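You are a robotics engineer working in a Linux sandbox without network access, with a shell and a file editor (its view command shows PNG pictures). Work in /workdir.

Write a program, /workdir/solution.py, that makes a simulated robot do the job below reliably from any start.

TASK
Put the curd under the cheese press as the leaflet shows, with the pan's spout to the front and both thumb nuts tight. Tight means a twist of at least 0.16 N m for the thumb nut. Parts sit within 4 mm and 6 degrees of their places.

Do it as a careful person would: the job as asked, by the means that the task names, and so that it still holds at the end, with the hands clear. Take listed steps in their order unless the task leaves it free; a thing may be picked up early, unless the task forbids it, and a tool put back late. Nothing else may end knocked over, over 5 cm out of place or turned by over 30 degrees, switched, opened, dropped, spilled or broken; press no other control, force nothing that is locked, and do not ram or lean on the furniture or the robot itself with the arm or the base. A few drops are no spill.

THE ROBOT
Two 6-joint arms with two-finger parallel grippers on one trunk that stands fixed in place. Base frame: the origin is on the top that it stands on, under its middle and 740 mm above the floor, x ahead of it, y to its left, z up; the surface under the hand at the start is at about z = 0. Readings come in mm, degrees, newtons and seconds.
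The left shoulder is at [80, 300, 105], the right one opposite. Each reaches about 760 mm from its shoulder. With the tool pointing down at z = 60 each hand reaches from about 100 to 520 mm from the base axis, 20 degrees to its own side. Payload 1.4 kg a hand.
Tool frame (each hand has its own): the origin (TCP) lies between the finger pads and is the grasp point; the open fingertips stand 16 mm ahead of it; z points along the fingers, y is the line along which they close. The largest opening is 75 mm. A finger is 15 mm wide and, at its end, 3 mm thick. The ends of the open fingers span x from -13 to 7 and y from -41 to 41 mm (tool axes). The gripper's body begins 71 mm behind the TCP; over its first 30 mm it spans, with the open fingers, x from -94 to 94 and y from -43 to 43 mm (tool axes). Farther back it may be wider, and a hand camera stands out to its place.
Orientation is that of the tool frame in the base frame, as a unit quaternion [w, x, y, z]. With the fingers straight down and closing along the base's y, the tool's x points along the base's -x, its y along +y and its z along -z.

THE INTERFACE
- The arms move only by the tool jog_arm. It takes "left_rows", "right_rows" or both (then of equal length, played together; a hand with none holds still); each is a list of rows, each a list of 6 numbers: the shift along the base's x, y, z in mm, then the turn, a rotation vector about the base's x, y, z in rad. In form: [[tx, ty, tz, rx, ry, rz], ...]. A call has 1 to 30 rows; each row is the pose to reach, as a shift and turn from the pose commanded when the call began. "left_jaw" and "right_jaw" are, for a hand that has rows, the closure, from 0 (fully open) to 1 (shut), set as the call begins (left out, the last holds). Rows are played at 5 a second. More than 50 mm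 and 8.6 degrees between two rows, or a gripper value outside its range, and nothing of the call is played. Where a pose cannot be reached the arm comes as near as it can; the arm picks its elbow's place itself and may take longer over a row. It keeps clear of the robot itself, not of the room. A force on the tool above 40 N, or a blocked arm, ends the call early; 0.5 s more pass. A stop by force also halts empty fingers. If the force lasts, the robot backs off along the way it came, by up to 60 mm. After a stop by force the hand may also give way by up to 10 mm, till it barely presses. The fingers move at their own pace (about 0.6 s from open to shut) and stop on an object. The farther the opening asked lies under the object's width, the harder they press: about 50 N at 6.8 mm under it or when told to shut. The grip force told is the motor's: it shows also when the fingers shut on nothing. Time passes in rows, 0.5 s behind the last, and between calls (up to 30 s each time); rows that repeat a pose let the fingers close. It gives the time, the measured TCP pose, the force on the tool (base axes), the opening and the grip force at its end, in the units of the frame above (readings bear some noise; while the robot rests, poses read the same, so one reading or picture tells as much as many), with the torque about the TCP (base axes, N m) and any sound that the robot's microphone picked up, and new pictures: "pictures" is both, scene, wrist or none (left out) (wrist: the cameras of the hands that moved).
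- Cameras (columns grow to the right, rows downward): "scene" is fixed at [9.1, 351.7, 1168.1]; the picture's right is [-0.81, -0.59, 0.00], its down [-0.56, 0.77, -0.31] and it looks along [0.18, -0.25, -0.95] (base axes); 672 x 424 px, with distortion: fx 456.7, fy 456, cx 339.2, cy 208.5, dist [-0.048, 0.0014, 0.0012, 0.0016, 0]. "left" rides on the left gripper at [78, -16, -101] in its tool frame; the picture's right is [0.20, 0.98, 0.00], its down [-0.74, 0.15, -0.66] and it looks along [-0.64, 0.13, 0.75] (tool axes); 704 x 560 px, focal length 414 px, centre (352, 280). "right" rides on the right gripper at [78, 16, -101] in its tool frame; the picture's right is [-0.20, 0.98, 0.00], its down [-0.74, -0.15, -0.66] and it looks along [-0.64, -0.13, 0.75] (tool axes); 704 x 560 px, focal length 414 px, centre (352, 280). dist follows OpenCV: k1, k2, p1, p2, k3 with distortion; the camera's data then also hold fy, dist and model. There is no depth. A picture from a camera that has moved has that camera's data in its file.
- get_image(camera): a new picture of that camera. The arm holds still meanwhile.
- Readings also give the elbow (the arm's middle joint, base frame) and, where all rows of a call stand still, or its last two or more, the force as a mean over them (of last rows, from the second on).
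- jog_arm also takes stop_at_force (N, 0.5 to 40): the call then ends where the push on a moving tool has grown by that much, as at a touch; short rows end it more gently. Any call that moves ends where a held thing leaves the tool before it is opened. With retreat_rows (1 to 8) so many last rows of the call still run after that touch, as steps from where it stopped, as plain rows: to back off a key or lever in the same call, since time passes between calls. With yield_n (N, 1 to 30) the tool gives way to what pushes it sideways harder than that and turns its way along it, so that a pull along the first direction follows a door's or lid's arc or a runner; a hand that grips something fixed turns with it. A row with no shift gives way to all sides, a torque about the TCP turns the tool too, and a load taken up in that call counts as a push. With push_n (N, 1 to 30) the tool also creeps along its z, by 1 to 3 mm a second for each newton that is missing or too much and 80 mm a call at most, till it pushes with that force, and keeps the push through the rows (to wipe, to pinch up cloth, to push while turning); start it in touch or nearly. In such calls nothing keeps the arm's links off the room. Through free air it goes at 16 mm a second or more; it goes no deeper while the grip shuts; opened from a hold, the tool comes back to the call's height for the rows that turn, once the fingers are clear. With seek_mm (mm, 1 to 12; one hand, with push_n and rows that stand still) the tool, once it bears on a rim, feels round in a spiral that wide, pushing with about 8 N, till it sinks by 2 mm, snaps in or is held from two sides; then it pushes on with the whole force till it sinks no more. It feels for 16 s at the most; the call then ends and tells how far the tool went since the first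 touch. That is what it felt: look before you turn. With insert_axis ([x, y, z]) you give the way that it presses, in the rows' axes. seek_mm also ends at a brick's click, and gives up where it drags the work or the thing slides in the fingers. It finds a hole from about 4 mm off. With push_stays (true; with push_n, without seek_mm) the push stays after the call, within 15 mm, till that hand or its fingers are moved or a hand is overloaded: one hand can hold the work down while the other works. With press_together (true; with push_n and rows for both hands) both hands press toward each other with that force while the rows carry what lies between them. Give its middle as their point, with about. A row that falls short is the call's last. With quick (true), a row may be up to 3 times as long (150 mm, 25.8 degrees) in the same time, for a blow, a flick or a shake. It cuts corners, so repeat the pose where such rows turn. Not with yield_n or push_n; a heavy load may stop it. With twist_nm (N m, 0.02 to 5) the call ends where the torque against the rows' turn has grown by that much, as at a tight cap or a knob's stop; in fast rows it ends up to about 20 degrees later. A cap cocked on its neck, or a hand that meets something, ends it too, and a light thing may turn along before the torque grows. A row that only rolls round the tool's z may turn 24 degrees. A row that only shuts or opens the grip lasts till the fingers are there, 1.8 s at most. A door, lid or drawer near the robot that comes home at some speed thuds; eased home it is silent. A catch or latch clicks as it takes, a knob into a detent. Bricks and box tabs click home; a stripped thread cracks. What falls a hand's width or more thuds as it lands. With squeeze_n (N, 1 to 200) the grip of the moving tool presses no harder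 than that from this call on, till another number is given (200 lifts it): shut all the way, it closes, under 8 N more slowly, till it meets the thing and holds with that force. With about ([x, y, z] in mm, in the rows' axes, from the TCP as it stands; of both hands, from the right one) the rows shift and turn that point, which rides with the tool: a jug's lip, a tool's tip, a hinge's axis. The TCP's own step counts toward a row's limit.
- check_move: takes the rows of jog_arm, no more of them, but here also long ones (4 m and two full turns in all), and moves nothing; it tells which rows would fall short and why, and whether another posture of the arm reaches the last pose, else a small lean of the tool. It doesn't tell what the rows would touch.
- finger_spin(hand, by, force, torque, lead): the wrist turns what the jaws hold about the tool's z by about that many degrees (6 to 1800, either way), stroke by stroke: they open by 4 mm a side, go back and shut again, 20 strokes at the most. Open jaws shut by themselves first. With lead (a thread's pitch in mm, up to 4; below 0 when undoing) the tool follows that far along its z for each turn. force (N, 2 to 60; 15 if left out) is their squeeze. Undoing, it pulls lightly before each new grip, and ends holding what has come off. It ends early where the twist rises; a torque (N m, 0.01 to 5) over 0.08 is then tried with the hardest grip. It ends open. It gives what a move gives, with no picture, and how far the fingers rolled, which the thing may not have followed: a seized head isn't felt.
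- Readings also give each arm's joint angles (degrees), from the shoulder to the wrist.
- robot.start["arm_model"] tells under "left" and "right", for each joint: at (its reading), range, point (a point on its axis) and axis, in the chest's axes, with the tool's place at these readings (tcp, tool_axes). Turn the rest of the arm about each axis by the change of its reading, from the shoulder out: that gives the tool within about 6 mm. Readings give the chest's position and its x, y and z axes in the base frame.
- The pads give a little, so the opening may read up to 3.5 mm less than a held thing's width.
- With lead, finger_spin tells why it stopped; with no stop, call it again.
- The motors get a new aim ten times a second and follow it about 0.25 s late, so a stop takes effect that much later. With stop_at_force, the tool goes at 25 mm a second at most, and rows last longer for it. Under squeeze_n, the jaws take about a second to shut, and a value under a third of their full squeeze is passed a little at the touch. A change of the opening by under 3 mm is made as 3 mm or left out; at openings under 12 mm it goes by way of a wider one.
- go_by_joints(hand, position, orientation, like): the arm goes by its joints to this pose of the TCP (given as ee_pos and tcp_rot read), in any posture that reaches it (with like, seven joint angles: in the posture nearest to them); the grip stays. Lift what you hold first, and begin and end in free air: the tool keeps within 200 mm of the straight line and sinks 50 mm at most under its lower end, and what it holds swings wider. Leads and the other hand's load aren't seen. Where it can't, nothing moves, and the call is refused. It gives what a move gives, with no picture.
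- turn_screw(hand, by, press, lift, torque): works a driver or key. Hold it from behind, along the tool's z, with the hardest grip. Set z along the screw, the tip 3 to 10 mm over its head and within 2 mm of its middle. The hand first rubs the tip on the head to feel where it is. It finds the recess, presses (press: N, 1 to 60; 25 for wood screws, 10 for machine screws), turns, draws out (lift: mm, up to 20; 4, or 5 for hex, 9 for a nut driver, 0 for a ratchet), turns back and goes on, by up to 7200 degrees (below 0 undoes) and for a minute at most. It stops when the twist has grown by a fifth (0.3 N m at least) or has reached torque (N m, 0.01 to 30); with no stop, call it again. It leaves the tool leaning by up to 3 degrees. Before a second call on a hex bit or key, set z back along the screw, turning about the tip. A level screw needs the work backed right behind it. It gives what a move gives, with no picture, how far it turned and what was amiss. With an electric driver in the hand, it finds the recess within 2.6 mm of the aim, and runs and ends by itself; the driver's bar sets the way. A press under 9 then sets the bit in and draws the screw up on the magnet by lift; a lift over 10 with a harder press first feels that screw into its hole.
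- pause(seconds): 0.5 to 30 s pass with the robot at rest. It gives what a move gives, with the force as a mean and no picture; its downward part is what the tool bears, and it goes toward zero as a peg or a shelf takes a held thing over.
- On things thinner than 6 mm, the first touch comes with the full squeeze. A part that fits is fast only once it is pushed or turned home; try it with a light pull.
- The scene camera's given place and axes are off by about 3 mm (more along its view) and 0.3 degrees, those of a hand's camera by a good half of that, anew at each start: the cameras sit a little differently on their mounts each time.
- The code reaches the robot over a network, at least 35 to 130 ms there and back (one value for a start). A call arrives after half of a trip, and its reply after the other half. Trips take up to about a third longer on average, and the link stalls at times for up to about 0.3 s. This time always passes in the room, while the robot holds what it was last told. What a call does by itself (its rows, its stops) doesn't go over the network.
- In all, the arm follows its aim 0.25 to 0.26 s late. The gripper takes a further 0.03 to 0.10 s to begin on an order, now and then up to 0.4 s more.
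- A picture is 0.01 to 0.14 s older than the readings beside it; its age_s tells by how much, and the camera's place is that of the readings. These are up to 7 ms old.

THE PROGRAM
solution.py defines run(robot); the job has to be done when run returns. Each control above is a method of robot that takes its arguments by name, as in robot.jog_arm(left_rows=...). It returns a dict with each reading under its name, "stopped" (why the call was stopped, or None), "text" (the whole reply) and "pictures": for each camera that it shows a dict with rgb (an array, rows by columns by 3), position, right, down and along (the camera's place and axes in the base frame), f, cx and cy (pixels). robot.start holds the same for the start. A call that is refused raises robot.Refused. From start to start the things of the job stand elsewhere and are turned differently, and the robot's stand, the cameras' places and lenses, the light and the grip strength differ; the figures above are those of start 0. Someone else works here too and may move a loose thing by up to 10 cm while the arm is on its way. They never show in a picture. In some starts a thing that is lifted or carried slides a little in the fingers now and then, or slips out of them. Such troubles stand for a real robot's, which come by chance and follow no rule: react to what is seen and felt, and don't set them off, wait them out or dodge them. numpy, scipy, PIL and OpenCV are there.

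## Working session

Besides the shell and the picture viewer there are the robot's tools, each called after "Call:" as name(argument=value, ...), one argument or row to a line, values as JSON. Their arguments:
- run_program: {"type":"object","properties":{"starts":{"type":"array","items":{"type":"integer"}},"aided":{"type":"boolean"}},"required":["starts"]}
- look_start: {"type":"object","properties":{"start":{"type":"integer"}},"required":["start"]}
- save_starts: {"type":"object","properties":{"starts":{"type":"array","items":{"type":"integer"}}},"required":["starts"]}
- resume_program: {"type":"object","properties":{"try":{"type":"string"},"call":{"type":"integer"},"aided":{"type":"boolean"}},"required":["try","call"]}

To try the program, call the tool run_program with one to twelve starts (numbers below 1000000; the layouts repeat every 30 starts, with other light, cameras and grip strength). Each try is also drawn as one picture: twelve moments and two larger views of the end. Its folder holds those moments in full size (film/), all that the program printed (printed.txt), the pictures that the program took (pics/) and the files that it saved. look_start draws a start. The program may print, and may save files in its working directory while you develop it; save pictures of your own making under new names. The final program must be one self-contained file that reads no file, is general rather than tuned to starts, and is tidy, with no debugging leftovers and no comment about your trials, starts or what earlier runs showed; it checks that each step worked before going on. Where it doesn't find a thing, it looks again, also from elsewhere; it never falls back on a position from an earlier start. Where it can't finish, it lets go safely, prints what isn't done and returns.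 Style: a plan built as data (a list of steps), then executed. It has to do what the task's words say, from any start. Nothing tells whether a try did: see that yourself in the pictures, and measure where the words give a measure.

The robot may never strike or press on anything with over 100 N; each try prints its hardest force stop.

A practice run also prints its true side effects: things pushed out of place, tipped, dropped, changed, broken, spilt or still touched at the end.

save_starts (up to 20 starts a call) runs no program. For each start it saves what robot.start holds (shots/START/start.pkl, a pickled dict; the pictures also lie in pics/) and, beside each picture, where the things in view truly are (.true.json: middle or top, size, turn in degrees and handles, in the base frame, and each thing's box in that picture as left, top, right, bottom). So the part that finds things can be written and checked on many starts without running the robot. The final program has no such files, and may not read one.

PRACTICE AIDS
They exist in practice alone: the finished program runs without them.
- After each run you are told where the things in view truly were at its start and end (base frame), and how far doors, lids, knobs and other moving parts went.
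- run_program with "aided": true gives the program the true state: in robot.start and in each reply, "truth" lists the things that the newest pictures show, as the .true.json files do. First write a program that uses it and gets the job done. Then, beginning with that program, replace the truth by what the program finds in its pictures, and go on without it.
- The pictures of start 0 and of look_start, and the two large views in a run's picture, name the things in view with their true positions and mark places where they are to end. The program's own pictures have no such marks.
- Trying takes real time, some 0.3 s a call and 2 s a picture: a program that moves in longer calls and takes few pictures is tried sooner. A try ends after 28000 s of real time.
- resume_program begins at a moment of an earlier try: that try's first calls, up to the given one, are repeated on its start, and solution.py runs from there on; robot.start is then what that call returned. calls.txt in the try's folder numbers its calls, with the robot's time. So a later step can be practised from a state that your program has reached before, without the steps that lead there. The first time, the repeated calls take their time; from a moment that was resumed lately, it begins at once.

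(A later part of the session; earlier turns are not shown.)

```bash
cd /workdir/dev; cat src/e_find.py src/f_cell.py
```

```text
# ---------------------------------------------------------------- finding the things

MAP_STEP = 2.0
MAP_POINTS = np.dstack(np.meshgrid(np.arange(-20, 720, MAP_STEP), np.arange(-670, 670, MAP_STEP), indexing="ij"))
Mark = namedtuple("Mark", "height half colour tolerance yaws")
# How things look from above: the height and half size of their main outline, their colour
# against the table's (brightness, red over blue, green) and the turns to try, in degrees.
MARKS = {
    "press": Mark(DECK, (72, 125), (0.4, 0.7, 0.07), (0.45, 0.25, 0.1), range(-88, 92, 4)),
    "leaflet": Mark(0, (14, 210), (0.65, 0.12, 0), (0.3, 0.15, 0.07), range(-45, 48, 3)),
    "mould": Mark(MOULD_RIM, (44,), (0.5, 0.25, 0.05), (0.3, 0.2, 0.1), (0,)),
    "bar": Mark(BAR_HEIGHT, (15, 115), (-0.1, 0.8, -0.03), (0.35, 0.25, 0.08), range(-90, 90, 3)),
    "follower": Mark(12, (41,), (0.3, 0.65, 0.06), (0.4, 0.22, 0.08), (0,)),
    "pan": Mark(20, (57, 63), (0.2, 0.04, 0), (0.6, 0.14, 0.06), range(-90, 90, 4)),
    "nut": Mark(NUT_HEIGHT, (15,), (-0.1, 1.15, 0.3), (0.5, 0.45, 0.16), (0,)),
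    "spring": Mark(SPRING_HEIGHT / 2, (10,), (0, 0.03, 0), (2, 0.14, 0.07), (0,)),
}


def open_ground(view, things):
    """The pixels that show neither the robot nor any of these things."""
    mask = view.free.astype(np.uint8)
    back = inv(view.camera)
    around = np.array([(np.cos(a), np.sin(a), z) for a in np.arange(0, 6.2, 0.52) for z in (-0.4, 0.4)])
    clouds = [moved(back, ball[None, :3]) + ball[3] * around for ball in view.blockers]
    clouds += [moved(back @ thing.world, solid.fill(30)) for thing in things for solid in thing.solids]
    for cloud in clouds:
        cloud = cloud[cloud[:, 2] > 20]
        if len(cloud):
            cv2.fillConvexPoly(mask, cv2.convexHull(view.pixels(cloud).astype(np.int32)), 0)
    return cv2.erode(mask, np.ones((7, 7), np.uint8))


def top_view(views, things, mark):
    """Maps of the level plane at the mark's height: cover, colour match and edges, over all views."""
    points = np.dstack([MAP_POINTS, np.full(MAP_POINTS.shape[:2], mark.height)])
    total = np.zeros(points.shape[:2] + (5,), np.float32)
    for view in views:
        local = moved(inv(view.camera), points).astype(np.float32)
        pixels = view.pixels(local).astype(np.float32)
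        seen = cv2.remap(open_ground(view, things), pixels, None, cv2.INTER_NEAREST) * (local[..., 2] > 20)
        middle = seen * (abs(MAP_POINTS - [330, 0]) < [280, 560]).all(2) > 0
        if middle.sum() < 300:
            continue
        colours = cv2.remap(np.log(cv2.GaussianBlur(view.rgb, (0, 0), 0.8) + np.float32(12)) @ CHANNELS.T,
                            pixels, None, cv2.INTER_LINEAR)
        colours -= np.median(colours[middle], axis=0)
        hue = np.exp(-(((colours - np.float32(mark.colour)) / np.float32(mark.tolerance)) ** 2).sum(2) / 2)
        gx, gy = (cv2.Sobel(colours, cv2.CV_32F, *d) / 8 for d in ((0, 1), (1, 0)))
        xx, yy, xy = ((a * b).sum(2) for a, b in ((gx, gx), (gy, gy), (gx, gy)))
        edge = (np.sqrt(xx + yy) / 0.08 - 0.2).clip(0, 1)
        gain = edge / (xx + yy + 1e-9)
        distance = norm(local, axis=2)
        sharpness = (400 / distance).clip(0, 1) ** 2 * (abs(view.camera[2, 3] - mark.height) / distance) ** 3
        weight = cv2.erode(seen, np.ones((3, 3), np.uint8)) * sharpness
        total += np.dstack([np.ones_like(hue), hue, edge, (xx - yy) * gain, 2 * xy * gain]) * weight[..., None]
    total /= total[..., :1] + 0.003
    return cv2.split(cv2.GaussianBlur(total, (0, 0), 0.8))


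def candidates(views, things, kind, count=3):
    """The best places for a thing of this kind on the table: (score, pose), the best first."""
    mark = MARKS[kind]
    cover, hue, edge, edge_cos, edge_sin = top_view(views, things, mark)
    size = int((norm(mark.half) + 30) / MAP_STEP)
    grid = np.dstack(np.mgrid[-size:size + 1, -size:size + 1]) * MAP_STEP

    def mean(image, kernel, signs=1.0):
        return cv2.filter2D(image, -1, np.float32(kernel * signs / kernel.sum()), borderType=cv2.BORDER_CONSTANT)

    best, best_yaw = np.full(hue.shape, -1.0), np.zeros(hue.shape)
    for yaw in np.array(mark.yaws) * DEG:
        local = grid @ turn(2, yaw)[:2, :2]
        if len(mark.half) == 1:
            outside, normal = norm(local, axis=2) - mark.half[0], np.arctan2(grid[..., 1], grid[..., 0])
        else:
            beyond = abs(local) - mark.half
            outside, normal = beyond.max(2), yaw + beyond.argmax(2) * np.pi / 2
        rim, face, ring = np.exp(-(outside / 2) ** 2), outside < -1, (outside > 6) & (outside < 22)
        if kind == "leaflet":
            rim, ring = rim * (local[..., 0] < 0), ring & (local[..., 0] < 0)
        if kind == "spring":
            score = mean(edge * hue, face) - 1.5 * mean(edge + 0.4 * (1 - hue), ring)
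        else:
            lines = mean(edge_cos, rim, np.cos(2 * normal)) + mean(edge_sin, rim, np.sin(2 * normal))
            colour = mean(hue, face) - (0 if kind == "pan" else 0.5 * mean(hue, ring))
            score = np.sqrt(colour.clip(0) * (lines + (-0.1 if kind == "pan" else 0.15)).clip(0))
        best_yaw[score > best] = yaw
        best = np.maximum(best, score)
    found = []
    for _ in range(count):
        at = np.unravel_index(best.argmax(), best.shape)
        pose = upright([*MAP_POINTS[at], 0, best_yaw[at]])
        if kind == "leaflet":
            pose = pose @ shift(82)
        found.append((best[at], pose))
        best[norm(MAP_POINTS - MAP_POINTS[at], axis=2) < 1.5 * max(mark.half) + 10] = -1
    return found


# ---------------------------------------------------------------- calibration

ARM_NOISE = spread(0.45, 0.1)
TCP_DOUBT = 4.0


class Calibration:
    """The press's place and both arms' errors, from the hand cameras' sightings of the press."""

    def __init__(self, arms, press):
        self.arms, self.press, self.sightings = arms, press, {arm: [] for arm in arms}
        self.start = np.r_[state_of(press.pose), ERROR_MEAN, ERROR_MEAN]
        self.spread = np.r_[12, 12, 1, 2.5 * DEG, ERROR_SPREAD, ERROR_SPREAD]
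        self.x, self.covariance = np.zeros(len(self.start)), None
        self.update()

    def unpack(self, x):
        values = self.start + x * self.spread
        return upright(values[:4]), dict(zip(self.arms, np.split(values[4:], 2)))

    def misses(self, x, arm, joints, cameras):
        """From the modelled tool to the one that each camera pose, in the press's frame, implies."""
        press, errors = self.unpack(x)
        return untwist(inv(arm.model(joints, errors[arm])) @ press @ cameras @ inv(arm.lens(errors[arm])))

    def doubt(self, arm, q):
        """Covariance of the tool's pose against the press, at these joint angles."""
        camera = inv(self.press.pose) @ arm.model(q, arm.error) @ arm.lens(arm.error)
        probes = self.x + 1e-4 * np.vstack([0 * self.x, np.eye(len(self.x))])
        misses = np.array([self.misses(x, arm, q, camera) for x in probes])
        slopes = (misses[1:] - misses[0]).T / 1e-4
        return slopes @ self.covariance @ slopes.T + ARM_NOISE

    def sight(self, view, things=()):
        """Measure the press in a picture and learn from it. Returns whether it was seen well."""
        arm, press = view.arm, self.press
        arm.fix = np.eye(4)
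        doubt = self.doubt(arm, view.q)
        arm.fix = inv(search([view], [press], arm.tool_at(view.q), doubt, things))
        shares, covariances = fit([view], {arm: (9 * doubt, np.eye(4))}, [press], things)
        camera, arm.fix = inv(press.pose) @ view.camera, np.eye(4)
        if shares[press] < 0.62:
            return False
        self.sightings[arm].append((view.q, camera, inv(np.linalg.cholesky(covariances[arm] + ARM_NOISE))))
        self.update()
        return True

    def update(self):
        groups = {arm: [np.array(column) for column in zip(*rows)] for arm, rows in self.sightings.items() if rows}

        def residuals(x, trust):
            errors = self.unpack(x)[1]
            terms = [x] + [(arm.model(WORKING_POSTURE, errors[arm]) - arm.chain(WORKING_POSTURE)[4])[:3, 3]
                           / TCP_DOUBT for arm in self.arms]
            for arm, (joints, cameras, whiten) in groups.items():
                rows = np.einsum("nij,nj->ni", whiten, self.misses(x, arm, joints, cameras))
                terms.append((rows / (1 + (rows ** 2).sum(1, keepdims=True) / trust) ** 0.35).ravel())
            return np.concatenate(terms)

        for trust in (1e4, 20):
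            result = least_squares(residuals, self.x, args=(trust,), ftol=1e-2, max_nfev=12)
            self.x = result.x
        self.covariance = inv(result.jac.T @ result.jac)
        self.press.pose, errors = self.unpack(self.x)
        for arm in self.arms:
            arm.error = errors[arm]


# ---------------------------------------------------------------- moving and looking

ROW_MM, ROW_TURN, MAX_ROWS = 40.0, 7.5 * DEG, 30
TRAVEL_GAP, ARM_GAP = 20.0, 22.0
MAX_TIP, MAX_TRIM = 18 * DEG, np.repeat([12, 2 * DEG], 3)
BOUNDS = np.array([760, 740])
OUT_OF_REACH = "it came as near as it can"
REST = np.array([-35, -20, 85, 84, 55, 100]) * DEG


def joint_line(a, b, step=15.0):
    return np.linspace(a, b, int(joint_distance(a, b) / step) + 2)


def eased(poses, pace):
    """Rows of poses along a path, starting and ending gently, cut into calls."""
    steps = step_between(poses[:-1], poses[1:])
    cost = np.maximum(norm(steps[:, :3], axis=1) / ROW_MM, norm(steps[:, 3:], axis=1) / ROW_TURN) / pace
    along = np.r_[0, np.cumsum(cost + 1e-6)]
    bounds = np.linspace(0, along[-1], int(along[-1] / (MAX_ROWS - 7)) + 2)
    for first, last in zip(bounds, bounds[1:]):
        speeds = np.r_[0.4, np.ones(int(last - first)), 0.6, 0.25, 0.08] if last - first > 0.3 else np.ones(1)
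        marks = np.interp(first + (last - first) * np.cumsum(speeds) / speeds.sum(), along, np.arange(len(along)))
        index = np.minimum(marks.astype(int), len(steps) - 1)
        rows = [stepped(poses[i], steps[i] * (mark - i)) for i, mark in zip(index, marks)]
        yield np.array(rows + rows[-1:])


class Cell:
    """The robot and the things around it: safe moves and pictures."""

    def __init__(self, robot):
        self.robot, self.first_pictures = robot, robot.start["pictures"]
        self.arms = [Arm(hand) for hand in SIDES]
        self.things = []
        for arm in self.arms:
            arm.read(robot.start)
            arm.aim = arm.reading

    def other(self, arm):
        return self.arms[arm is self.arms[0]]

    def call(self, control, **arguments):
        try:
            reply = getattr(self.robot, control)(**arguments)
        except self.robot.Refused as refusal:
            raise Trouble(f"a move was refused: {refusal}") from refusal
        for arm in self.arms:
            arm.read(reply)
        return reply

    def play(self, arm, poses, jaw=None, **options):
        """Play rows of read poses. Returns why the call was stopped, or None."""
        if jaw is not None:
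            options[arm.hand + "_jaw"] = float(np.clip(1 - jaw / MAX_OPENING, 0, 1))
            arm.spread_to = jaw or arm.spread_to
        options[arm.hand + "_rows"] = step_between(arm.aim, poses).round(5).tolist()
        reply = self.call("jog_arm", **options)
        stopped = reply["stopped"]
        if "out of reach" in reply["text"]:
            print("   OOR", [l[-110:] for l in reply["text"].split("\n") if "out of reach" in l], self.robot.n)  #dbg
            stopped = OUT_OF_REACH
            arm.stalls.append((arm.q, 40))
        arm.aim = arm.reading if stopped else poses[-1]
        if arm.load and arm.opening < arm.held_at / 2:
            lost = arm.drop()
            print("   LOST", state_of(lost.pose), reply["text"].split("\n")[0], self.robot.n)  #dbg
            lost.pose = AWAY
            raise Trouble(f"the {lost.kind} has slipped out of the fingers")
        return stopped

    def aims(self, arm, joints):
        if np.any(arm.room(joints) < -5 * DEG):
            raise Trouble(f"the way is out of the {arm.hand} arm's reach")
        return arm.command(limited(joints))

    def follow(self, arm, aims, pace, **options):
        for rows in eased(np.concatenate([arm.aim[None], aims]), pace):
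            stopped = self.play(arm, rows, **options)
            if stopped:
                raise Trouble(f"the {arm.hand} arm was stopped: {stopped}")

    def glide(self, arm, pose, pace=0.5, **options):
        """Move the aim straight to where it should bring the tool to a true pose."""
        self.follow(arm, self.aims(arm, arm.joints_for(pose))[None], pace, **options)

    def settle(self, arm, pose, within=0.7, tries=5):
        """Bring the tool itself to a true pose in free air, trimming the aim against joint friction."""
        self.glide(arm, pose)
        for _ in range(tries):
            miss = step_between(arm.tool, pose)
            if norm(miss * [1, 1, 0.5, 40, 40, 60]) < within:
                break
            arm.trim = (arm.trim + 0.7 * miss).clip(-MAX_TRIM, MAX_TRIM)
            self.glide(arm, pose)

    def jaw(self, arm, opening, **options):
        self.play(arm, np.array([arm.aim] * 4), jaw=opening, **options)

    def look(self, arm=None):
        """A new picture from a hand's camera, or else from the scene camera."""
        name = arm.hand if arm else "scene"
        picture = self.robot.get_image(camera=name)["pictures"][name]
        return View(picture, arm, self.blockers(arm))

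    def blockers(self, arm):
        covers = [a.cover() for a in self.arms if a is not arm]
        return np.vstack(covers + [FIXTURE_BALLS, PLATE_BALLS] + (arm.balls(arm.q, arm.opening)[3:] if arm else []))

    def clearance(self, arm, joints, opening=None, skip=(), tips=0):
        """For each row of joint angles, the least gap between the arm, with its load, and the rest.

        With `tips`, the load is left out and the finger tips count as that much farther away.
        """
        hand, wrist, fore, upper = arm.balls(joints, arm.opening if opening is None else opening)
        hand[:, :TIP_BALLS, 3] -= tips
        if arm.load and not tips:
            points = moved(arm.tool_at(joints) @ arm.load.pose, arm.load.body)
            hand = np.concatenate([hand, np.pad(points, ((0, 0), (0, 0), (0, 1)))], 1)
        outer = np.concatenate([hand, wrist, fore], 1)
        every = np.concatenate([outer, upper], 1)
        mirrored = np.where(hand[..., 1:2] < 0, [1, -1, 1], 1)
        gaps = [(every[..., 2] - every[..., 3]).min(1), (BOUNDS - abs(every[..., :2])).min((1, 2)),
                ball_gap(outer, FIXTURE_BALLS), ball_gap(hand, upper) + 6,
                (PLATE_SPACE.distance(hand[..., :3] * mirrored) - hand[..., 3]).min(1),
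                ball_gap(every, self.other(arm).cover()) - ARM_GAP]
        gaps += [(thing.distance(outer[..., :3]) - outer[..., 3]).min(1)
                 for thing in self.things if thing is not arm.load and thing not in skip]
        return np.min(gaps, axis=0)

    def route(self, arm, goal):
        """Corners of a path of joint angles that keeps clear and tips the load but little."""
        ends = np.array([arm.q, goal])
        end_gaps = self.clearance(arm, ends) - 3

        def lack(joints, gap):
            need = (end_gaps + 0.1 * joint_distance(joints[:, None], ends)).min(1).clip(None, gap)
            lacking = need - self.clearance(arm, joints)
            if arm.load:
                leans = np.arccos((arm.tool_at(joints) @ arm.load.pose)[:, 2, 2].clip(-1, 1))
                lacking = np.maximum(lacking, 100 * (leans - lean_of(arm.load.world) - MAX_TIP))
            return lacking

        if lack(joint_line(*ends), TRAVEL_GAP).max() <= 0:
            return ends
        for scatter, gap in ((0.7, TRAVEL_GAP), (1.3, TRAVEL_GAP), (0.7, 14), (1.3, 14), (2.0, 10), (0.8, 8)):
            nodes = self.waypoints(arm, ends, scatter)
            nodes = np.vstack([ends, nodes[lack(nodes, gap) <= 0]])
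            lengths = joint_distance(nodes[:, None], nodes) + 1e-6
            costs = lengths + 30 + lengths ** 2 / 2000
            for _ in range(100):
                totals, before = dijkstra(costs, indices=1, return_predecessors=True)
                if np.isinf(totals[0]):
                    break
                path = [0]
                while path[-1] != 1:
                    path.append(before[path[-1]])
                lines = [joint_line(nodes[a], nodes[b]) for a, b in zip(path, path[1:])]
                lacks = np.split(lack(np.vstack(lines), gap), np.cumsum([len(line) for line in lines]))
                if np.concatenate(lacks).max() <= 0:
                    return nodes[path]
                for line, lacking in zip(lines, lacks):
                    if lacking.max() > 0:
                        away = joint_distance(nodes, line[lacking.argmax()]) ** 2
                        along = ((away[:, None] - away + lengths ** 2) / (2 * lengths)).clip(0, lengths)
                        passing = away[:, None] - along * (away[:, None] - away + lengths ** 2) / lengths + along ** 2
                        costs[passing < (5 + 1.5 * lacking.max()) ** 2] = np.inf
        raise Trouble(f"no clear way for the {arm.hand} arm")

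    @staticmethod
    def waypoints(arm, ends, scatter, count=200):
        """Postures straight away from both ends, and others about the way between them, mostly higher."""
        tools = arm.tool_at(ends)[:, None]
        exits = [shift(x, 0, z) @ tools for x in (-150, -100, -50, 0, 70, 140) for z in (0, 30, 70, 120) if x or z]
        exits = arm.joints_for(np.concatenate(exits + [tools @ shift(z=-np.array([40, 90]))], 1)).reshape(-1, 6)
        joints = ends[0] + (ends[1] - ends[0]) * RNG.uniform(-0.3, 1.3, (6 * count, 1)).clip(0, 1)
        noise = RNG.normal(size=joints.shape) * scatter * RNG.uniform(0.2, 1, (len(joints), 1))
        if arm.load and not arm.load.fallen:
            poses = arm.tool_at(joints) @ arm.load.pose
            places = poses[:, :3, 3] + noise[:, :3] * [80, 80, 60] + [0, 0, 50]
            poses = upright(np.c_[places, np.arctan2(poses[:, 1, 0], poses[:, 0, 0]) + noise[:, 3] * 0.5])
            joints = arm.joints_for(poses @ inv(arm.load.pose))
        else:
            joints = joints + (noise * [20, 15, 15, 20, 15, 25] + [0, -12, 0, 0, 0, 0]) * DEG
        joints = np.vstack([exits, joints])
        joints[:, 3] = joints[:, 3].clip(None, JOINT_RANGE[3, 1] - 3 * DEG)
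        return joints[arm.room(joints) > 2 * DEG][:len(exits) + count]

    def travel(self, arm, goal, jaw=None):
        """Go through free air to these joint angles, the slower the less room there is."""
        corners = self.route(arm, limited(goal))
        arm.fix, arm.trim = np.eye(4), np.zeros(6)
        if not arm.load:
            arm.aim = arm.reading
        for a, b in zip(corners, corners[1:]):
            line = joint_line(a, b)
            pace = np.clip(self.clearance(arm, line).min() / 40, 0.3, 0.7 if arm.load else 1.0)
            self.follow(arm, self.aims(arm, line[1:]), pace, jaw=jaw)

    def park(self, arm):
        if joint_distance(arm.q, REST) > 40:
            self.travel(arm, REST)
```

```bash
cd /workdir/dev; cat src/g_watch.py src/h_work.py
```

```text
# ---------------------------------------------------------------- knowing where things are

RAISED = np.array([0, -10, 75, 75, 90, 0]) * DEG
OVERHEAD = np.array([(swing, -20, 85, 84, 55, 100) for swing in (-105, -77, -49, -20, 8, 37)]) * DEG
SLANTED = np.array([(48, -20, 86, 85, 90, 0), (80, -25, 95, 84, 125, -90)]) * DEG
ELSEWHERE = np.array([-14, 25, -15, -10, 0, 0]) * DEG
LOOSE_KINDS = ("mould", "bar", "follower", "pan", "nut", "nut", "spring", "spring")
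GOOD_SCORE, GOOD_SHARE, CLEAR_LEAD = 0.4, 0.75, 0.1
ON_TABLE = spread((5, 5, 0.7), (0.3, 0.3, 2.5))
VIEW_DOUBT, MOUNTED_DOUBT = spread(0.8, 0.1), spread((0.6, 0.6, 0.3), 0.25)


def stances(kind):
    """The ways of resting on a spot that look much alike from above."""
    if kind == "spring":
        return np.array([np.eye(4), *turn(2, np.arange(0, 180, 12) * DEG) @ tipped(kind, 90)])
    if kind == "nut":
        return np.array([np.eye(4), tipped(kind, 180), *turn(2, np.arange(0, 360, 15) * DEG) @ tipped(kind, 90)])
    return turn(2, np.arange(4 if kind == "pan" else 1) * np.pi / 2)


class Watcher(Cell):
    """Finds and measures the things."""

    def __init__(self, robot):
        super().__init__(robot)
        self.press = self.calibration = None

    def sweep(self, postures):
        views = []
        for arm in self.arms:
            self.park(self.other(arm))
            for posture in postures:
                self.travel(arm, posture, jaw=None if arm.load else 0)
                views.append(self.look(arm))
            self.park(arm)
        return views + [self.look()]

    def survey(self):
        """Look the table over from above, calibrate the arms on the press and find every part."""
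        for arm in self.arms:
            self.travel(arm, RAISED, jaw=0)
        views = self.sweep(np.vstack([OVERHEAD, SLANTED]))
        score, pose = candidates(views, [], "press")[0]
        if score < 0.3:
            raise Trouble("the press was not found")
        self.press = Thing("press", pose)
        self.calibration = Calibration(self.arms, self.press)
        slab = moved(pose, self.press.solids[0].fill(20))
        shown = {view: view.sees(slab, []).mean() for view in views if view.arm}
        for view in sorted(shown, key=shown.get, reverse=True):
            if shown[view] > 0.4:
                self.calibration.sight(view)
        if min(map(len, self.calibration.sightings.values())) < 2:
            raise Trouble("the press was not seen well enough")
        self.things = [self.press] + [Thing(kind, AWAY) for kind in ("leaflet",) + LOOSE_KINDS]
        self.locate(self.things[1:], views)

    def rescan(self, postures=OVERHEAD):
        """Find anew whatever is not mounted."""
        if self.things:
            self.locate([t for t in self.things[2:] if not t.place and t.world[2, 3] < DECK - 4], self.sweep(postures))

    def locate(self, things, views):
        """Find these things on the table; those that do not show are AWAY."""
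        for thing in things:
            thing.pose = AWAY
        for thing in things:
            for score, pose in candidates(views, [t for t in self.things if t.pose is not AWAY], thing.kind):
                fits = []
                for thing.pose in pose @ stances(thing.kind):
                    loose = {thing: (thing.own_axes(ON_TABLE), thing.pose)}
                    share = fit([v for v in views if v.arm], loose, [], self.things)[0][thing]
                    fits.append((share - CLEAR_LEAD * thing.fallen, thing.pose))
                share, thing.pose = max(fits, key=lambda pair: pair[0])
                if len(fits) > 1: print("      turns", np.array([f[0] for f in fits]))  #dbg
                print("   found", thing.kind, round(float(score), 2), round(share, 2), state_of(thing.pose))  #dbg
                if score > GOOD_SCORE or share + CLEAR_LEAD * thing.fallen > GOOD_SHARE:
                    break
                thing.pose = AWAY

    def loose(self, kind):
        """The parts of a kind that wait to be mounted."""
        for postures in (None, np.vstack([SLANTED, OVERHEAD + ELSEWHERE])):
            if postures is not None:
                self.rescan(postures)
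            parts = [t for t in self.things if t.kind == kind and not t.place and t.pose is not AWAY]
            if parts:
                return parts
        raise Trouble(f"the {kind} was not found")

    def measure(self, views, thing, doubt):
        """Refine a thing's pose within a covariance. Returns the share of its outline that was found."""
        expected, doubt = thing.pose, thing.own_axes(doubt)
        thing.pose = expected @ search(views, [thing], thing.world, doubt, self.things)
        return fit(views, {thing: (doubt, expected)}, [], self.things)[0][thing]

    def lies_otherwise(self, views, thing, doubt, share):
        """Whether another way of resting near the thing's spot fits clearly better; if so, it is taken."""
        seen, fits = thing.pose, []
        spot = shift(*moved(seen, thing.body).mean(0)[:2])
        for thing.pose in spot @ stances(thing.kind):
            fits.append((self.measure(views, thing, doubt + ON_TABLE), thing.pose))
        best, pose = max(fits, key=lambda pair: pair[0])
        print("      stances", np.array([f[0] for f in fits]), round(lean_of(pose) / DEG))  #dbg
        better = best > max(share, 0.5) + CLEAR_LEAD
        thing.pose = pose if better else seen
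        return better

    def measure_at_press(self, views, thing, doubt):
        """The same, with the hands' poses measured against the press and what is mounted on it."""
        fixed = [self.press] + [t for t in self.things if t.place and t is not thing]
        loose = {}
        for view in views:
            view.arm.fix = np.eye(4)
            loose[view.arm] = 3 * self.calibration.doubt(view.arm, view.q) + VIEW_DOUBT, np.eye(4)
            outlined = [t for t in fixed if t.kind != "spring"]
            view.arm.fix = inv(search([view], outlined, view.arm.tool_at(view.q), loose[view.arm][0], self.things))
        fit(views, loose, fixed, self.things, (4, 3))
        loose.update({t: (MOUNTED_DOUBT, t.pose) for t in fixed[1:]})
        loose[thing] = doubt, thing.pose
        thing.pose = thing.pose @ search(views, [thing], thing.world, doubt, self.things)
        return fit(views, loose, [self.press], self.things, (4, 3, 2))[0]

    def viewpoint(self, arm, thing, points, keep_out=None, across=None, distance=(150, 340)):
        """Joint angles from which the arm's camera sees these points of a thing well."""
        count, centre = 30000, points.mean(0)
        azimuth, roll = RNG.uniform(-np.pi, np.pi, (2, count))
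        dip, away = RNG.uniform(12, 70, count) * DEG, RNG.uniform(*distance, count)
        cameras = (shift(*centre) @ turn(2, azimuth) @ turn(1, np.pi / 2 + dip) @ shift(z=-away)
                   @ turn(2, roll) @ turn(0, RNG.uniform(-22, -6, count) * DEG)
                   @ turn(1, RNG.uniform(-18, 18, count) * DEG))
        joints = arm.joints_for(cameras @ inv(arm.lens(arm.error)))
        merit = -away / 400 - joint_distance(joints, arm.q) / 6000 - abs(dip - 35 * DEG) / 3
        if across is not None:
            merit += 0.7 * norm(np.cross(unit(centre - cameras[:, :3, 3]), across)[:, 2:], axis=1)
        reached = np.flatnonzero(arm.room(joints) > 4 * DEG)
        order = []
        for batch in np.array_split(reached[np.argsort(-merit[reached])], len(reached) // 150 + 1):
            if len(batch) and len(order) < 60:
                clear = self.clearance(arm, joints[batch]) > TRAVEL_GAP + 5
                if keep_out is not None:
                    clear &= ball_gap(np.concatenate(arm.balls(joints[batch], 0), 1), keep_out) > 2 * TRAVEL_GAP + ARM_GAP
                order += list(batch[clear])
        order = order[:80]
        if not order:
            return None
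        picture, blockers = self.first_pictures[arm.hand], self.blockers(arm)
        rest = [t for t in self.things if t is not thing]
        shown = [View(picture, arm, blockers, joints[k]).sees(points, rest).mean() for k in order]
        return joints[order[np.argmax(merit[order] + 2 * np.array(shown))]]


# ---------------------------------------------------------------- picking up and setting down

Grip = namedtuple("Grip", "width opening squeeze weight share top places")
# `share` is how much of the outline a picture has to confirm; above `top` the pads lose their hold.
# Places are (x, y, z, yaw in degrees) in the part's frame; the fingers close across the yaw.
GRIPS = {
    "pan": Grip(3, 14, 200, 2.7, 0.5, 21,
                [(x, s * 62.5, 14, yaw) for s in SIGNS for x in (-22, 0, 22) for yaw in (0, 180)]
                + [(x, y, 14, yaw) for x, y in ((56.5, -22), (56.5, 0), (56.5, 22), (-56.5, -36), (-56.5, 36))
                   for yaw in (90, -90)]),
    "mould": Grip(3, 22, 200, 4.8, 0.6, MOULD_RIM, [(0, s * 43.5, MOULD_RIM - 9, 0) for s in SIGNS]),
    "follower": Grip(42, 62, 200, 1.2, 0.6, BOSS_TOP, [(0, 0, BOSS_TOP - 10, 0)]),
    "bar": Grip(30, 50, 200, 1.0, 0.65, BAR_HEIGHT,
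                [(0, -s * y, 11, s * 90) for s in SIGNS for y in (0, 18, 36, 50)]),
    "spring": Grip(18, 34, 15, 0.1, 0.45, SPRING_HEIGHT, [(0, 0, 17, 0)]),
    "nut": Grip(30, 46, 200, 0.4, 0.55, NUT_HEIGHT + 1, [(0, 0, 10, 0)]),
}
TILTS = np.array([-30, -20, -10, 0, 10, 20, 25, 30, 35, 40]) * DEG
PAD = shift(z=-10)
# Grasps (height, tilt in degrees) for a small part that has fallen over. A spring can go on its rod in
# them. A nut is turned back in stages: from upside down onto its rim, and from there onto its hub.
RIGHTING_GRASPS = {
    "spring": [(20, tilt) for tilt in (-70, -60, 78, 88)],
    "nut": [(4, tilt) for tilt in (-135, 146, 150)] + [(9.5, tilt) for tilt in (-88, -75, -60, 60, 75, 88)],
}
# How far tipped, in degrees, they may be let go; they then drop to the next lower quarter turn.
RELEASE_TIPS = {"spring": (0, 90), "nut": (0, 50, 101, 180)}
FAR_LOOK, NEAR_LOOK, LIFT, HOVER, BACK_OFF = 100, 35, 35, 22, 45
CLOSE_BY, IN_HAND = spread((1.5, 1.5, 0.7), (0.3, 0.3, 1)), spread(1.5, 1.5)
SLID = spread((1.5, 1.5, 7), (3.5, 3.5, 1.5))
LEAST_EASE = -0.3
Choice = namedtuple("Choice", "merit ease arm part grasp")
NO_CHOICE = Choice(-np.inf, -5.0, None, None, None)


def symmetries(kind):
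    count = 24 if kind in ROUND else 2 if kind == "bar" else 1
    return turn(2, np.arange(count) * 2 * np.pi / count)


def grasps(part):
    """Tool poses in the part's frame."""
    if part.fallen:
        return np.array([shift(z=z) @ tool_pointing(0, tilt * DEG) @ PAD for z, tilt in RIGHTING_GRASPS[part.kind]])
    places = upright(np.array(GRIPS[part.kind].places) * [1, 1, 1, DEG])
    return (places[:, None] @ tool_pointing(0, TILTS) @ PAD).reshape(-1, 4, 4)


def releases(kind):
    """The ways of letting a part go over a spot, the upright one first: how it is held, and how it comes to rest."""
    return [(tipped(kind, tip), tipped(kind, tip // 90 * 90)) for tip in RELEASE_TIPS.get(kind, (0,))]


def righting(part):
    """The release that brings a part one stage nearer to standing upright."""
    ways = releases(part.kind)
    return [ways[0], *(way for way in ways if lean_of(way[0]) < lean_of(part.pose) - 20 * DEG)][-1]


class Carrier(Watcher):
    """Picks parts up, carries them and sets them down."""

    def ease(self, arm, part, poses, leeway=0):
        """For each list of tool poses, how comfortably the arm takes them all: 0 is barely, 1 is well.

        `leeway` tells for each pose by how many degrees a joint may fall short of it.
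        """
        joints = arm.joints_for(np.stack(poses, -3))
        ease = (((arm.room(joints) / DEG + leeway).min(-1) - 2) / 12).clip(None, 1)
        fine = ease > LEAST_EASE
        if fine.any():
            gaps = self.clearance(arm, limited(joints[fine]).reshape(-1, 6), GRIPS[part.kind].opening, [part], 12)
            ease[fine] = np.minimum(ease[fine], (gaps.reshape(fine.sum(), -1).min(1) - 8) / 14)
        return ease

    def pick_ease(self, arm, part, tools):
        poses = [tools @ shift(z=-back) for back in (0, NEAR_LOOK, 65, FAR_LOOK)] + [shift(z=LIFT) @ tools]
        level = abs(tools[..., 2, 1]) < 0.1
        return np.where(level, self.ease(arm, part, poses, (0, 1, 3, 5, 2)), -5)

    def place_ease(self, arm, part, tools, seat, entry):
        poses = [shift(z=up) @ tools for up in (0, entry / 2, entry + HOVER)] + [tools @ shift(z=-BACK_OFF)]
        if part.kind == "nut" and entry:
            poses += [seat @ shift(z=entry + 5) @ turn(2, s * 38 * DEG) @ inv(seat) @ tools for s in SIGNS]
        return self.ease(arm, part, poses)

    def choose(self, parts, seat, entry):
        """The best arm, part and grasp for taking one of these parts to a seat."""
        choices = []
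        for arm in self.arms:
            for part in parts:
                held = grasps(part)
                turned = symmetries(part.kind) @ held[:, None]
                options = turned if part.kind in ROUND else held[:, None]
                if part.kind == "spring" and part.fallen:
                    options = np.concatenate([options, tipped("spring", 180) @ options], 1)
                picking = self.pick_ease(arm, part, part.pose @ options)
                placing = np.full((len(held), 1), -5.0)
                usable = picking.max(1) > LEAST_EASE
                placing[usable, 0] = self.place_ease(arm, part, seat @ turned[usable], seat, entry).max(1)
                ease, joints = np.minimum(picking, placing), arm.joints_for(part.pose @ options)
                comfort = (0.2 * (picking + placing) - 0.8 * held[:, None, 2, 2]
                           - 0.08 * np.nan_to_num(abs(joints[..., 5]) + 2 * abs(joints[..., 4] - np.pi / 2)))
                merit = np.where(ease > 0, ease.clip(None, 0.7) + comfort, ease - 9)
                choices += [Choice(merit[k], ease[k], arm, part, options[k]) for k in zip(*np.nonzero(ease > LEAST_EASE))]
        choices.sort(key=lambda choice: -choice.merit)
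        return next((c for c in choices if self.permitted(c.arm, c.part.pose @ c.grasp)), NO_CHOICE)

    def permitted(self, arm, tool):
        """Whether the robot, which keeps clear of its own body, lets the hand go down to a pose."""
        way = arm.joints_for(tool @ shift(z=np.linspace(-FAR_LOOK, 6, 12)))
        way = limited(way[np.isfinite(way).all(1)])
        if any(joint_distance(way, stall).min() < radius for stall, radius in arm.stalls):
            return False
        lead_in = np.linspace(arm.q, way[0], 8)[1:-1]
        rows = step_between(arm.aim, arm.chain(np.vstack([lead_in, way]))[4])
        for before, row in zip(rows, rows[1:]):
            if norm(row[3:] - before[3:]) > np.pi:
                row[3:] -= 2 * np.pi * unit(row[3:])
        verdict = self.robot.check_move(**{arm.hand + "_rows": rows.round(5).tolist()})["text"]
        short = [int(row) - len(lead_in) - 1 for row in re.findall(r"\d+", verdict.split("(")[0])]
        arm.stalls += [(way[row], 8) for row in short if row >= 0][:1]
        return max(short, default=-1) < 0

    def free_spots(self, part):
        """Poses on the table with room around them, the nearest to the part first."""
        spots = upright(RNG.uniform((170, -480, 0, -np.pi), (480, 480, 0, np.pi), (300, 4)))
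        gaps = np.min([t.distance(moved(spots, part.body)).min(1) for t in self.things if t is not part], axis=0)
        spots = spots[gaps > min(45, np.quantile(gaps, 0.85))]
        return spots[np.argsort(norm(spots[:, :2, 3] - part.world[:2, 3], axis=1))]

    def fetch(self, kind, seat, entry):
        """Take up a part of this kind in a grasp that suits the seat, moving it first if there is none."""
        parts = self.loose(kind)
        for _ in range(8):
            choice, stop = self.choose([p for p in parts if kind != "nut" or not p.fallen], seat, entry), None
            if choice.ease < 0.12:
                choice, stop = self.relay(parts, seat, entry, choice)
            if choice is NO_CHOICE:
                break
            if self.approach(choice):
                self.pick(choice)
                if stop is None:
                    return choice.arm
                self.set_down(choice.arm, [stop])
            self.park(choice.arm)
        raise Trouble(f"there is no way to grip the {kind}")

    def relay(self, parts, seat, entry, direct):
        """A choice that moves a part to a spot from which it is easier to take to the seat, and that spot."""
        best, first, through = max(direct.ease + 0.1, LEAST_EASE), direct, None
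        for part in parts:
            held, rest = righting(part)
            for spot in self.free_spots(part)[:60:1 if part.fallen else 2]:
                pose, part.pose = part.pose, spot @ rest
                goal = (spot @ righting(part)[0], 0) if part.fallen else (seat, entry)
                onward = self.choose([part], *goal).ease if best < 0.25 else best
                part.pose = pose
                if onward > best:
                    choice = self.choose([part], spot @ held, 0)
                    if min(choice.ease, onward) > best:
                        best, first, through = min(choice.ease, onward), choice, spot
        if through is not None: print("   relay", round(direct.ease, 2), round(best, 2), state_of(through))  #dbg
        return first, through

    def hand_doubt(self, arm, part):
        """The covariance of a part's pose, in the base's axes, that comes from the errors of the arm that looks."""
        over = carry_over(shift(*-part.pose[:3, 3]) @ arm.tool)
        return over @ self.calibration.doubt(arm, arm.q) @ over.T

    def approach(self, choice):
        """Bring the open hand over a part and look. Returns whether the hand may go on down."""
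        _, _, arm, part, grasp = choice
        print("   pick", part.kind, arm.hand, round(choice.ease, 2), "tilt", round(np.arccos(-grasp[2, 2]) / DEG), grasp[:3, 3], state_of(part.pose), round(lean_of(part.pose) / DEG))  #dbg
        self.travel(arm, arm.joints_for(part.pose @ grasp @ shift(z=-FAR_LOOK)), jaw=GRIPS[part.kind].opening)
        expected, views, doubt = part.pose, [self.look(arm)], ON_TABLE + self.hand_doubt(arm, part)
        share = self.measure(views, part, doubt)
        debug(self, views, "confirm")  #dbg
        print("   look", round(share, 2), untwist(inv(expected) @ part.pose) / U)  #dbg
        if share < GOOD_SHARE and part.kind in RIGHTING_GRASPS and self.lies_otherwise(views, part, doubt, share):
            return False
        if share < GRIPS[part.kind].share or norm((part.pose - expected)[:3, 3]) > 18:
            part.pose = AWAY
            arm.stalls.append((arm.q, 60))
            raise Trouble(f"the {part.kind} is not where it was")
        return self.permitted(arm, part.pose @ grasp)

    def confirm(self, arm, part):
        """Measure a part from close by; it has to be where it was last seen."""
        expected, views = part.pose, [self.look(arm)]
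        share = self.measure(views, part, CLOSE_BY + self.hand_doubt(arm, part) / 4)
        debug(self, views, "confirm")  #dbg
        print("   look", round(share, 2), untwist(inv(expected) @ part.pose) / U)  #dbg
        if share < GRIPS[part.kind].share or norm((part.pose - expected)[:3, 3]) > 7:
            part.pose = expected
            raise Trouble(f"the {part.kind} is not where it was")

    def pick(self, choice):
        """Come closer look by look, grip and lift."""
        _, _, arm, part, grasp = choice
        grip, arm.way_out = GRIPS[part.kind], arm.tool
        self.glide(arm, part.pose @ grasp @ shift(z=-NEAR_LOOK))
        self.confirm(arm, part)
        self.settle(arm, part.pose @ grasp, 1.2, 2)
        if norm(step_between(arm.tool, part.pose @ grasp)[:3]) > 7:
            arm.stalls.append((arm.q, 40))
            raise Trouble(f"the {arm.hand} hand does not get down to the {part.kind}")
        self.confirm(arm, part)
        before = arm.tool  #dbg
        self.jaw(arm, 0, squeeze_n=grip.squeeze)
        print("   grip", arm.opening, step_between(before, part.pose @ grasp) / U, arm.force)  #dbg
        if not max(1.2, grip.width - 4.5) < arm.opening < grip.width + 2.5:
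            raise Trouble(f"the grip missed the {part.kind}")
        if part.kind == "spring" and grasp[2, 2] > 0:
            part.pose = part.pose @ tipped("spring", 180)
        arm.take(part, grip.weight)
        stood = part.world
        self.glide(arm, shift(z=LIFT) @ arm.tool, 0.3)
        try:
            self.check_hold(arm)
        except Trouble:
            self.steer(arm, [shift(z=-4) @ stood], 0.2)
            self.release(arm)
            raise
        arm.way_out = None

    def measure_hold(self, arm):
        """Measure how the load lies in the fingers, where it may have slid. Returns whether it was made out."""
        part, views, fits = arm.load, [self.look(arm)], []
        expected = part.pose
        for doubt, favour in ((IN_HAND, 0.08), (SLID, 0)):
            part.pose = expected
            fits.append((self.measure(views, part, doubt) + favour, part.pose))
        share, part.pose = max(fits, key=lambda pair: pair[0])
        debug(self, views, "hold")  #dbg
        print("   hold", np.array([f[0] for f in fits]), untwist(inv(expected) @ part.pose) / U)  #dbg
        if share < GRIPS[part.kind].share:
            part.pose = expected
        return share >= GRIPS[part.kind].share

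    def check_hold(self, arm):
        part, grip = arm.load, GRIPS[arm.load.kind]
        if not self.measure_hold(arm) or (inv(part.pose) @ inv(PAD))[2, 3] > grip.top:
            raise Trouble(f"the {part.kind} has slid in the fingers")

    def best_turn(self, arm, seat, entry):
        """Of the seat's like poses, the one that the arm takes its load to best, and how easily."""
        seats = seat @ symmetries(arm.load.kind)
        tools = seats @ inv(arm.load.pose)
        ease = self.place_ease(arm, arm.load, tools, seat, entry)
        best = (ease - np.nan_to_num(joint_distance(arm.joints_for(tools), WORKING_POSTURE)) / 4000).argmax()
        return seats[best], ease[best]

    def steer(self, arm, places, pace):
        """Move the aim so that the load, if nothing held it, would pass these places."""
        self.follow(arm, self.aims(arm, arm.joints_for(np.array(places) @ inv(arm.load.pose))), pace)

    def set_down(self, arm, spots):
        """Put the load on the table, as upright as may be, at the first of these spots that the arm reaches well."""
        part = arm.load
        ways = [(*self.best_turn(arm, spot @ held, 0), spot @ rest)
                for held, rest in releases(part.kind) for spot in spots]
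        pose, ease, rest = max(ways, key=lambda way: min(way[1], 0))
        if ease < LEAST_EASE:
            raise Trouble(f"there is no room to set the {part.kind} down")
        self.travel(arm, arm.joints_for(shift(z=HOVER + 8) @ pose @ inv(part.pose)))
        self.measure_hold(arm)
        self.settle(arm, shift(z=8) @ pose @ inv(part.pose), 2, 2)
        self.steer(arm, [shift(z=-5) @ pose], 0.15)
        tell(arm, "set", pose)  #dbg
        self.release(arm)
        part.pose = stepped(rest, step_between(pose, part.pose) * [1, 1, 0, 0, 0, 1])

    def release(self, arm, way_out=None):
        """Let the load's weight off the arm, open the fingers and draw them back."""
        arm.bearing = -1.0
        self.glide(arm, arm.tool)
        arm.drop()
        arm.way_out = arm.tool @ shift(z=-BACK_OFF) if way_out is None else way_out
        self.back_out(arm)

    def back_out(self, arm):
        """Leave the work by the way noted, with open fingers unless they carry something."""
        way_out, arm.way_out = arm.way_out, None
        if not arm.load:
            self.jaw(arm, arm.spread_to, squeeze_n=200)
        self.follow(arm, self.aims(arm, limited(arm.joints_for(way_out)))[None], 0.25 if arm.load else 0.5)

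    def free_hands(self):
        """From whatever state: back out, put any load on the table and go to rest."""
        for arm in sorted(self.arms, key=lambda arm: bool(arm.load or arm.way_out is not None)):
            if arm.way_out is not None:
                self.back_out(arm)
            if arm.load:
                self.set_down(arm, self.free_spots(arm.load)[:25])
            self.park(arm)

    def stand_down(self):
        """Free the hands as well as may be."""
        for _ in range(3):
            try:
                return self.free_hands()
            except Trouble as trouble:
                print(f"Trouble while freeing the hands: {trouble}.")
```

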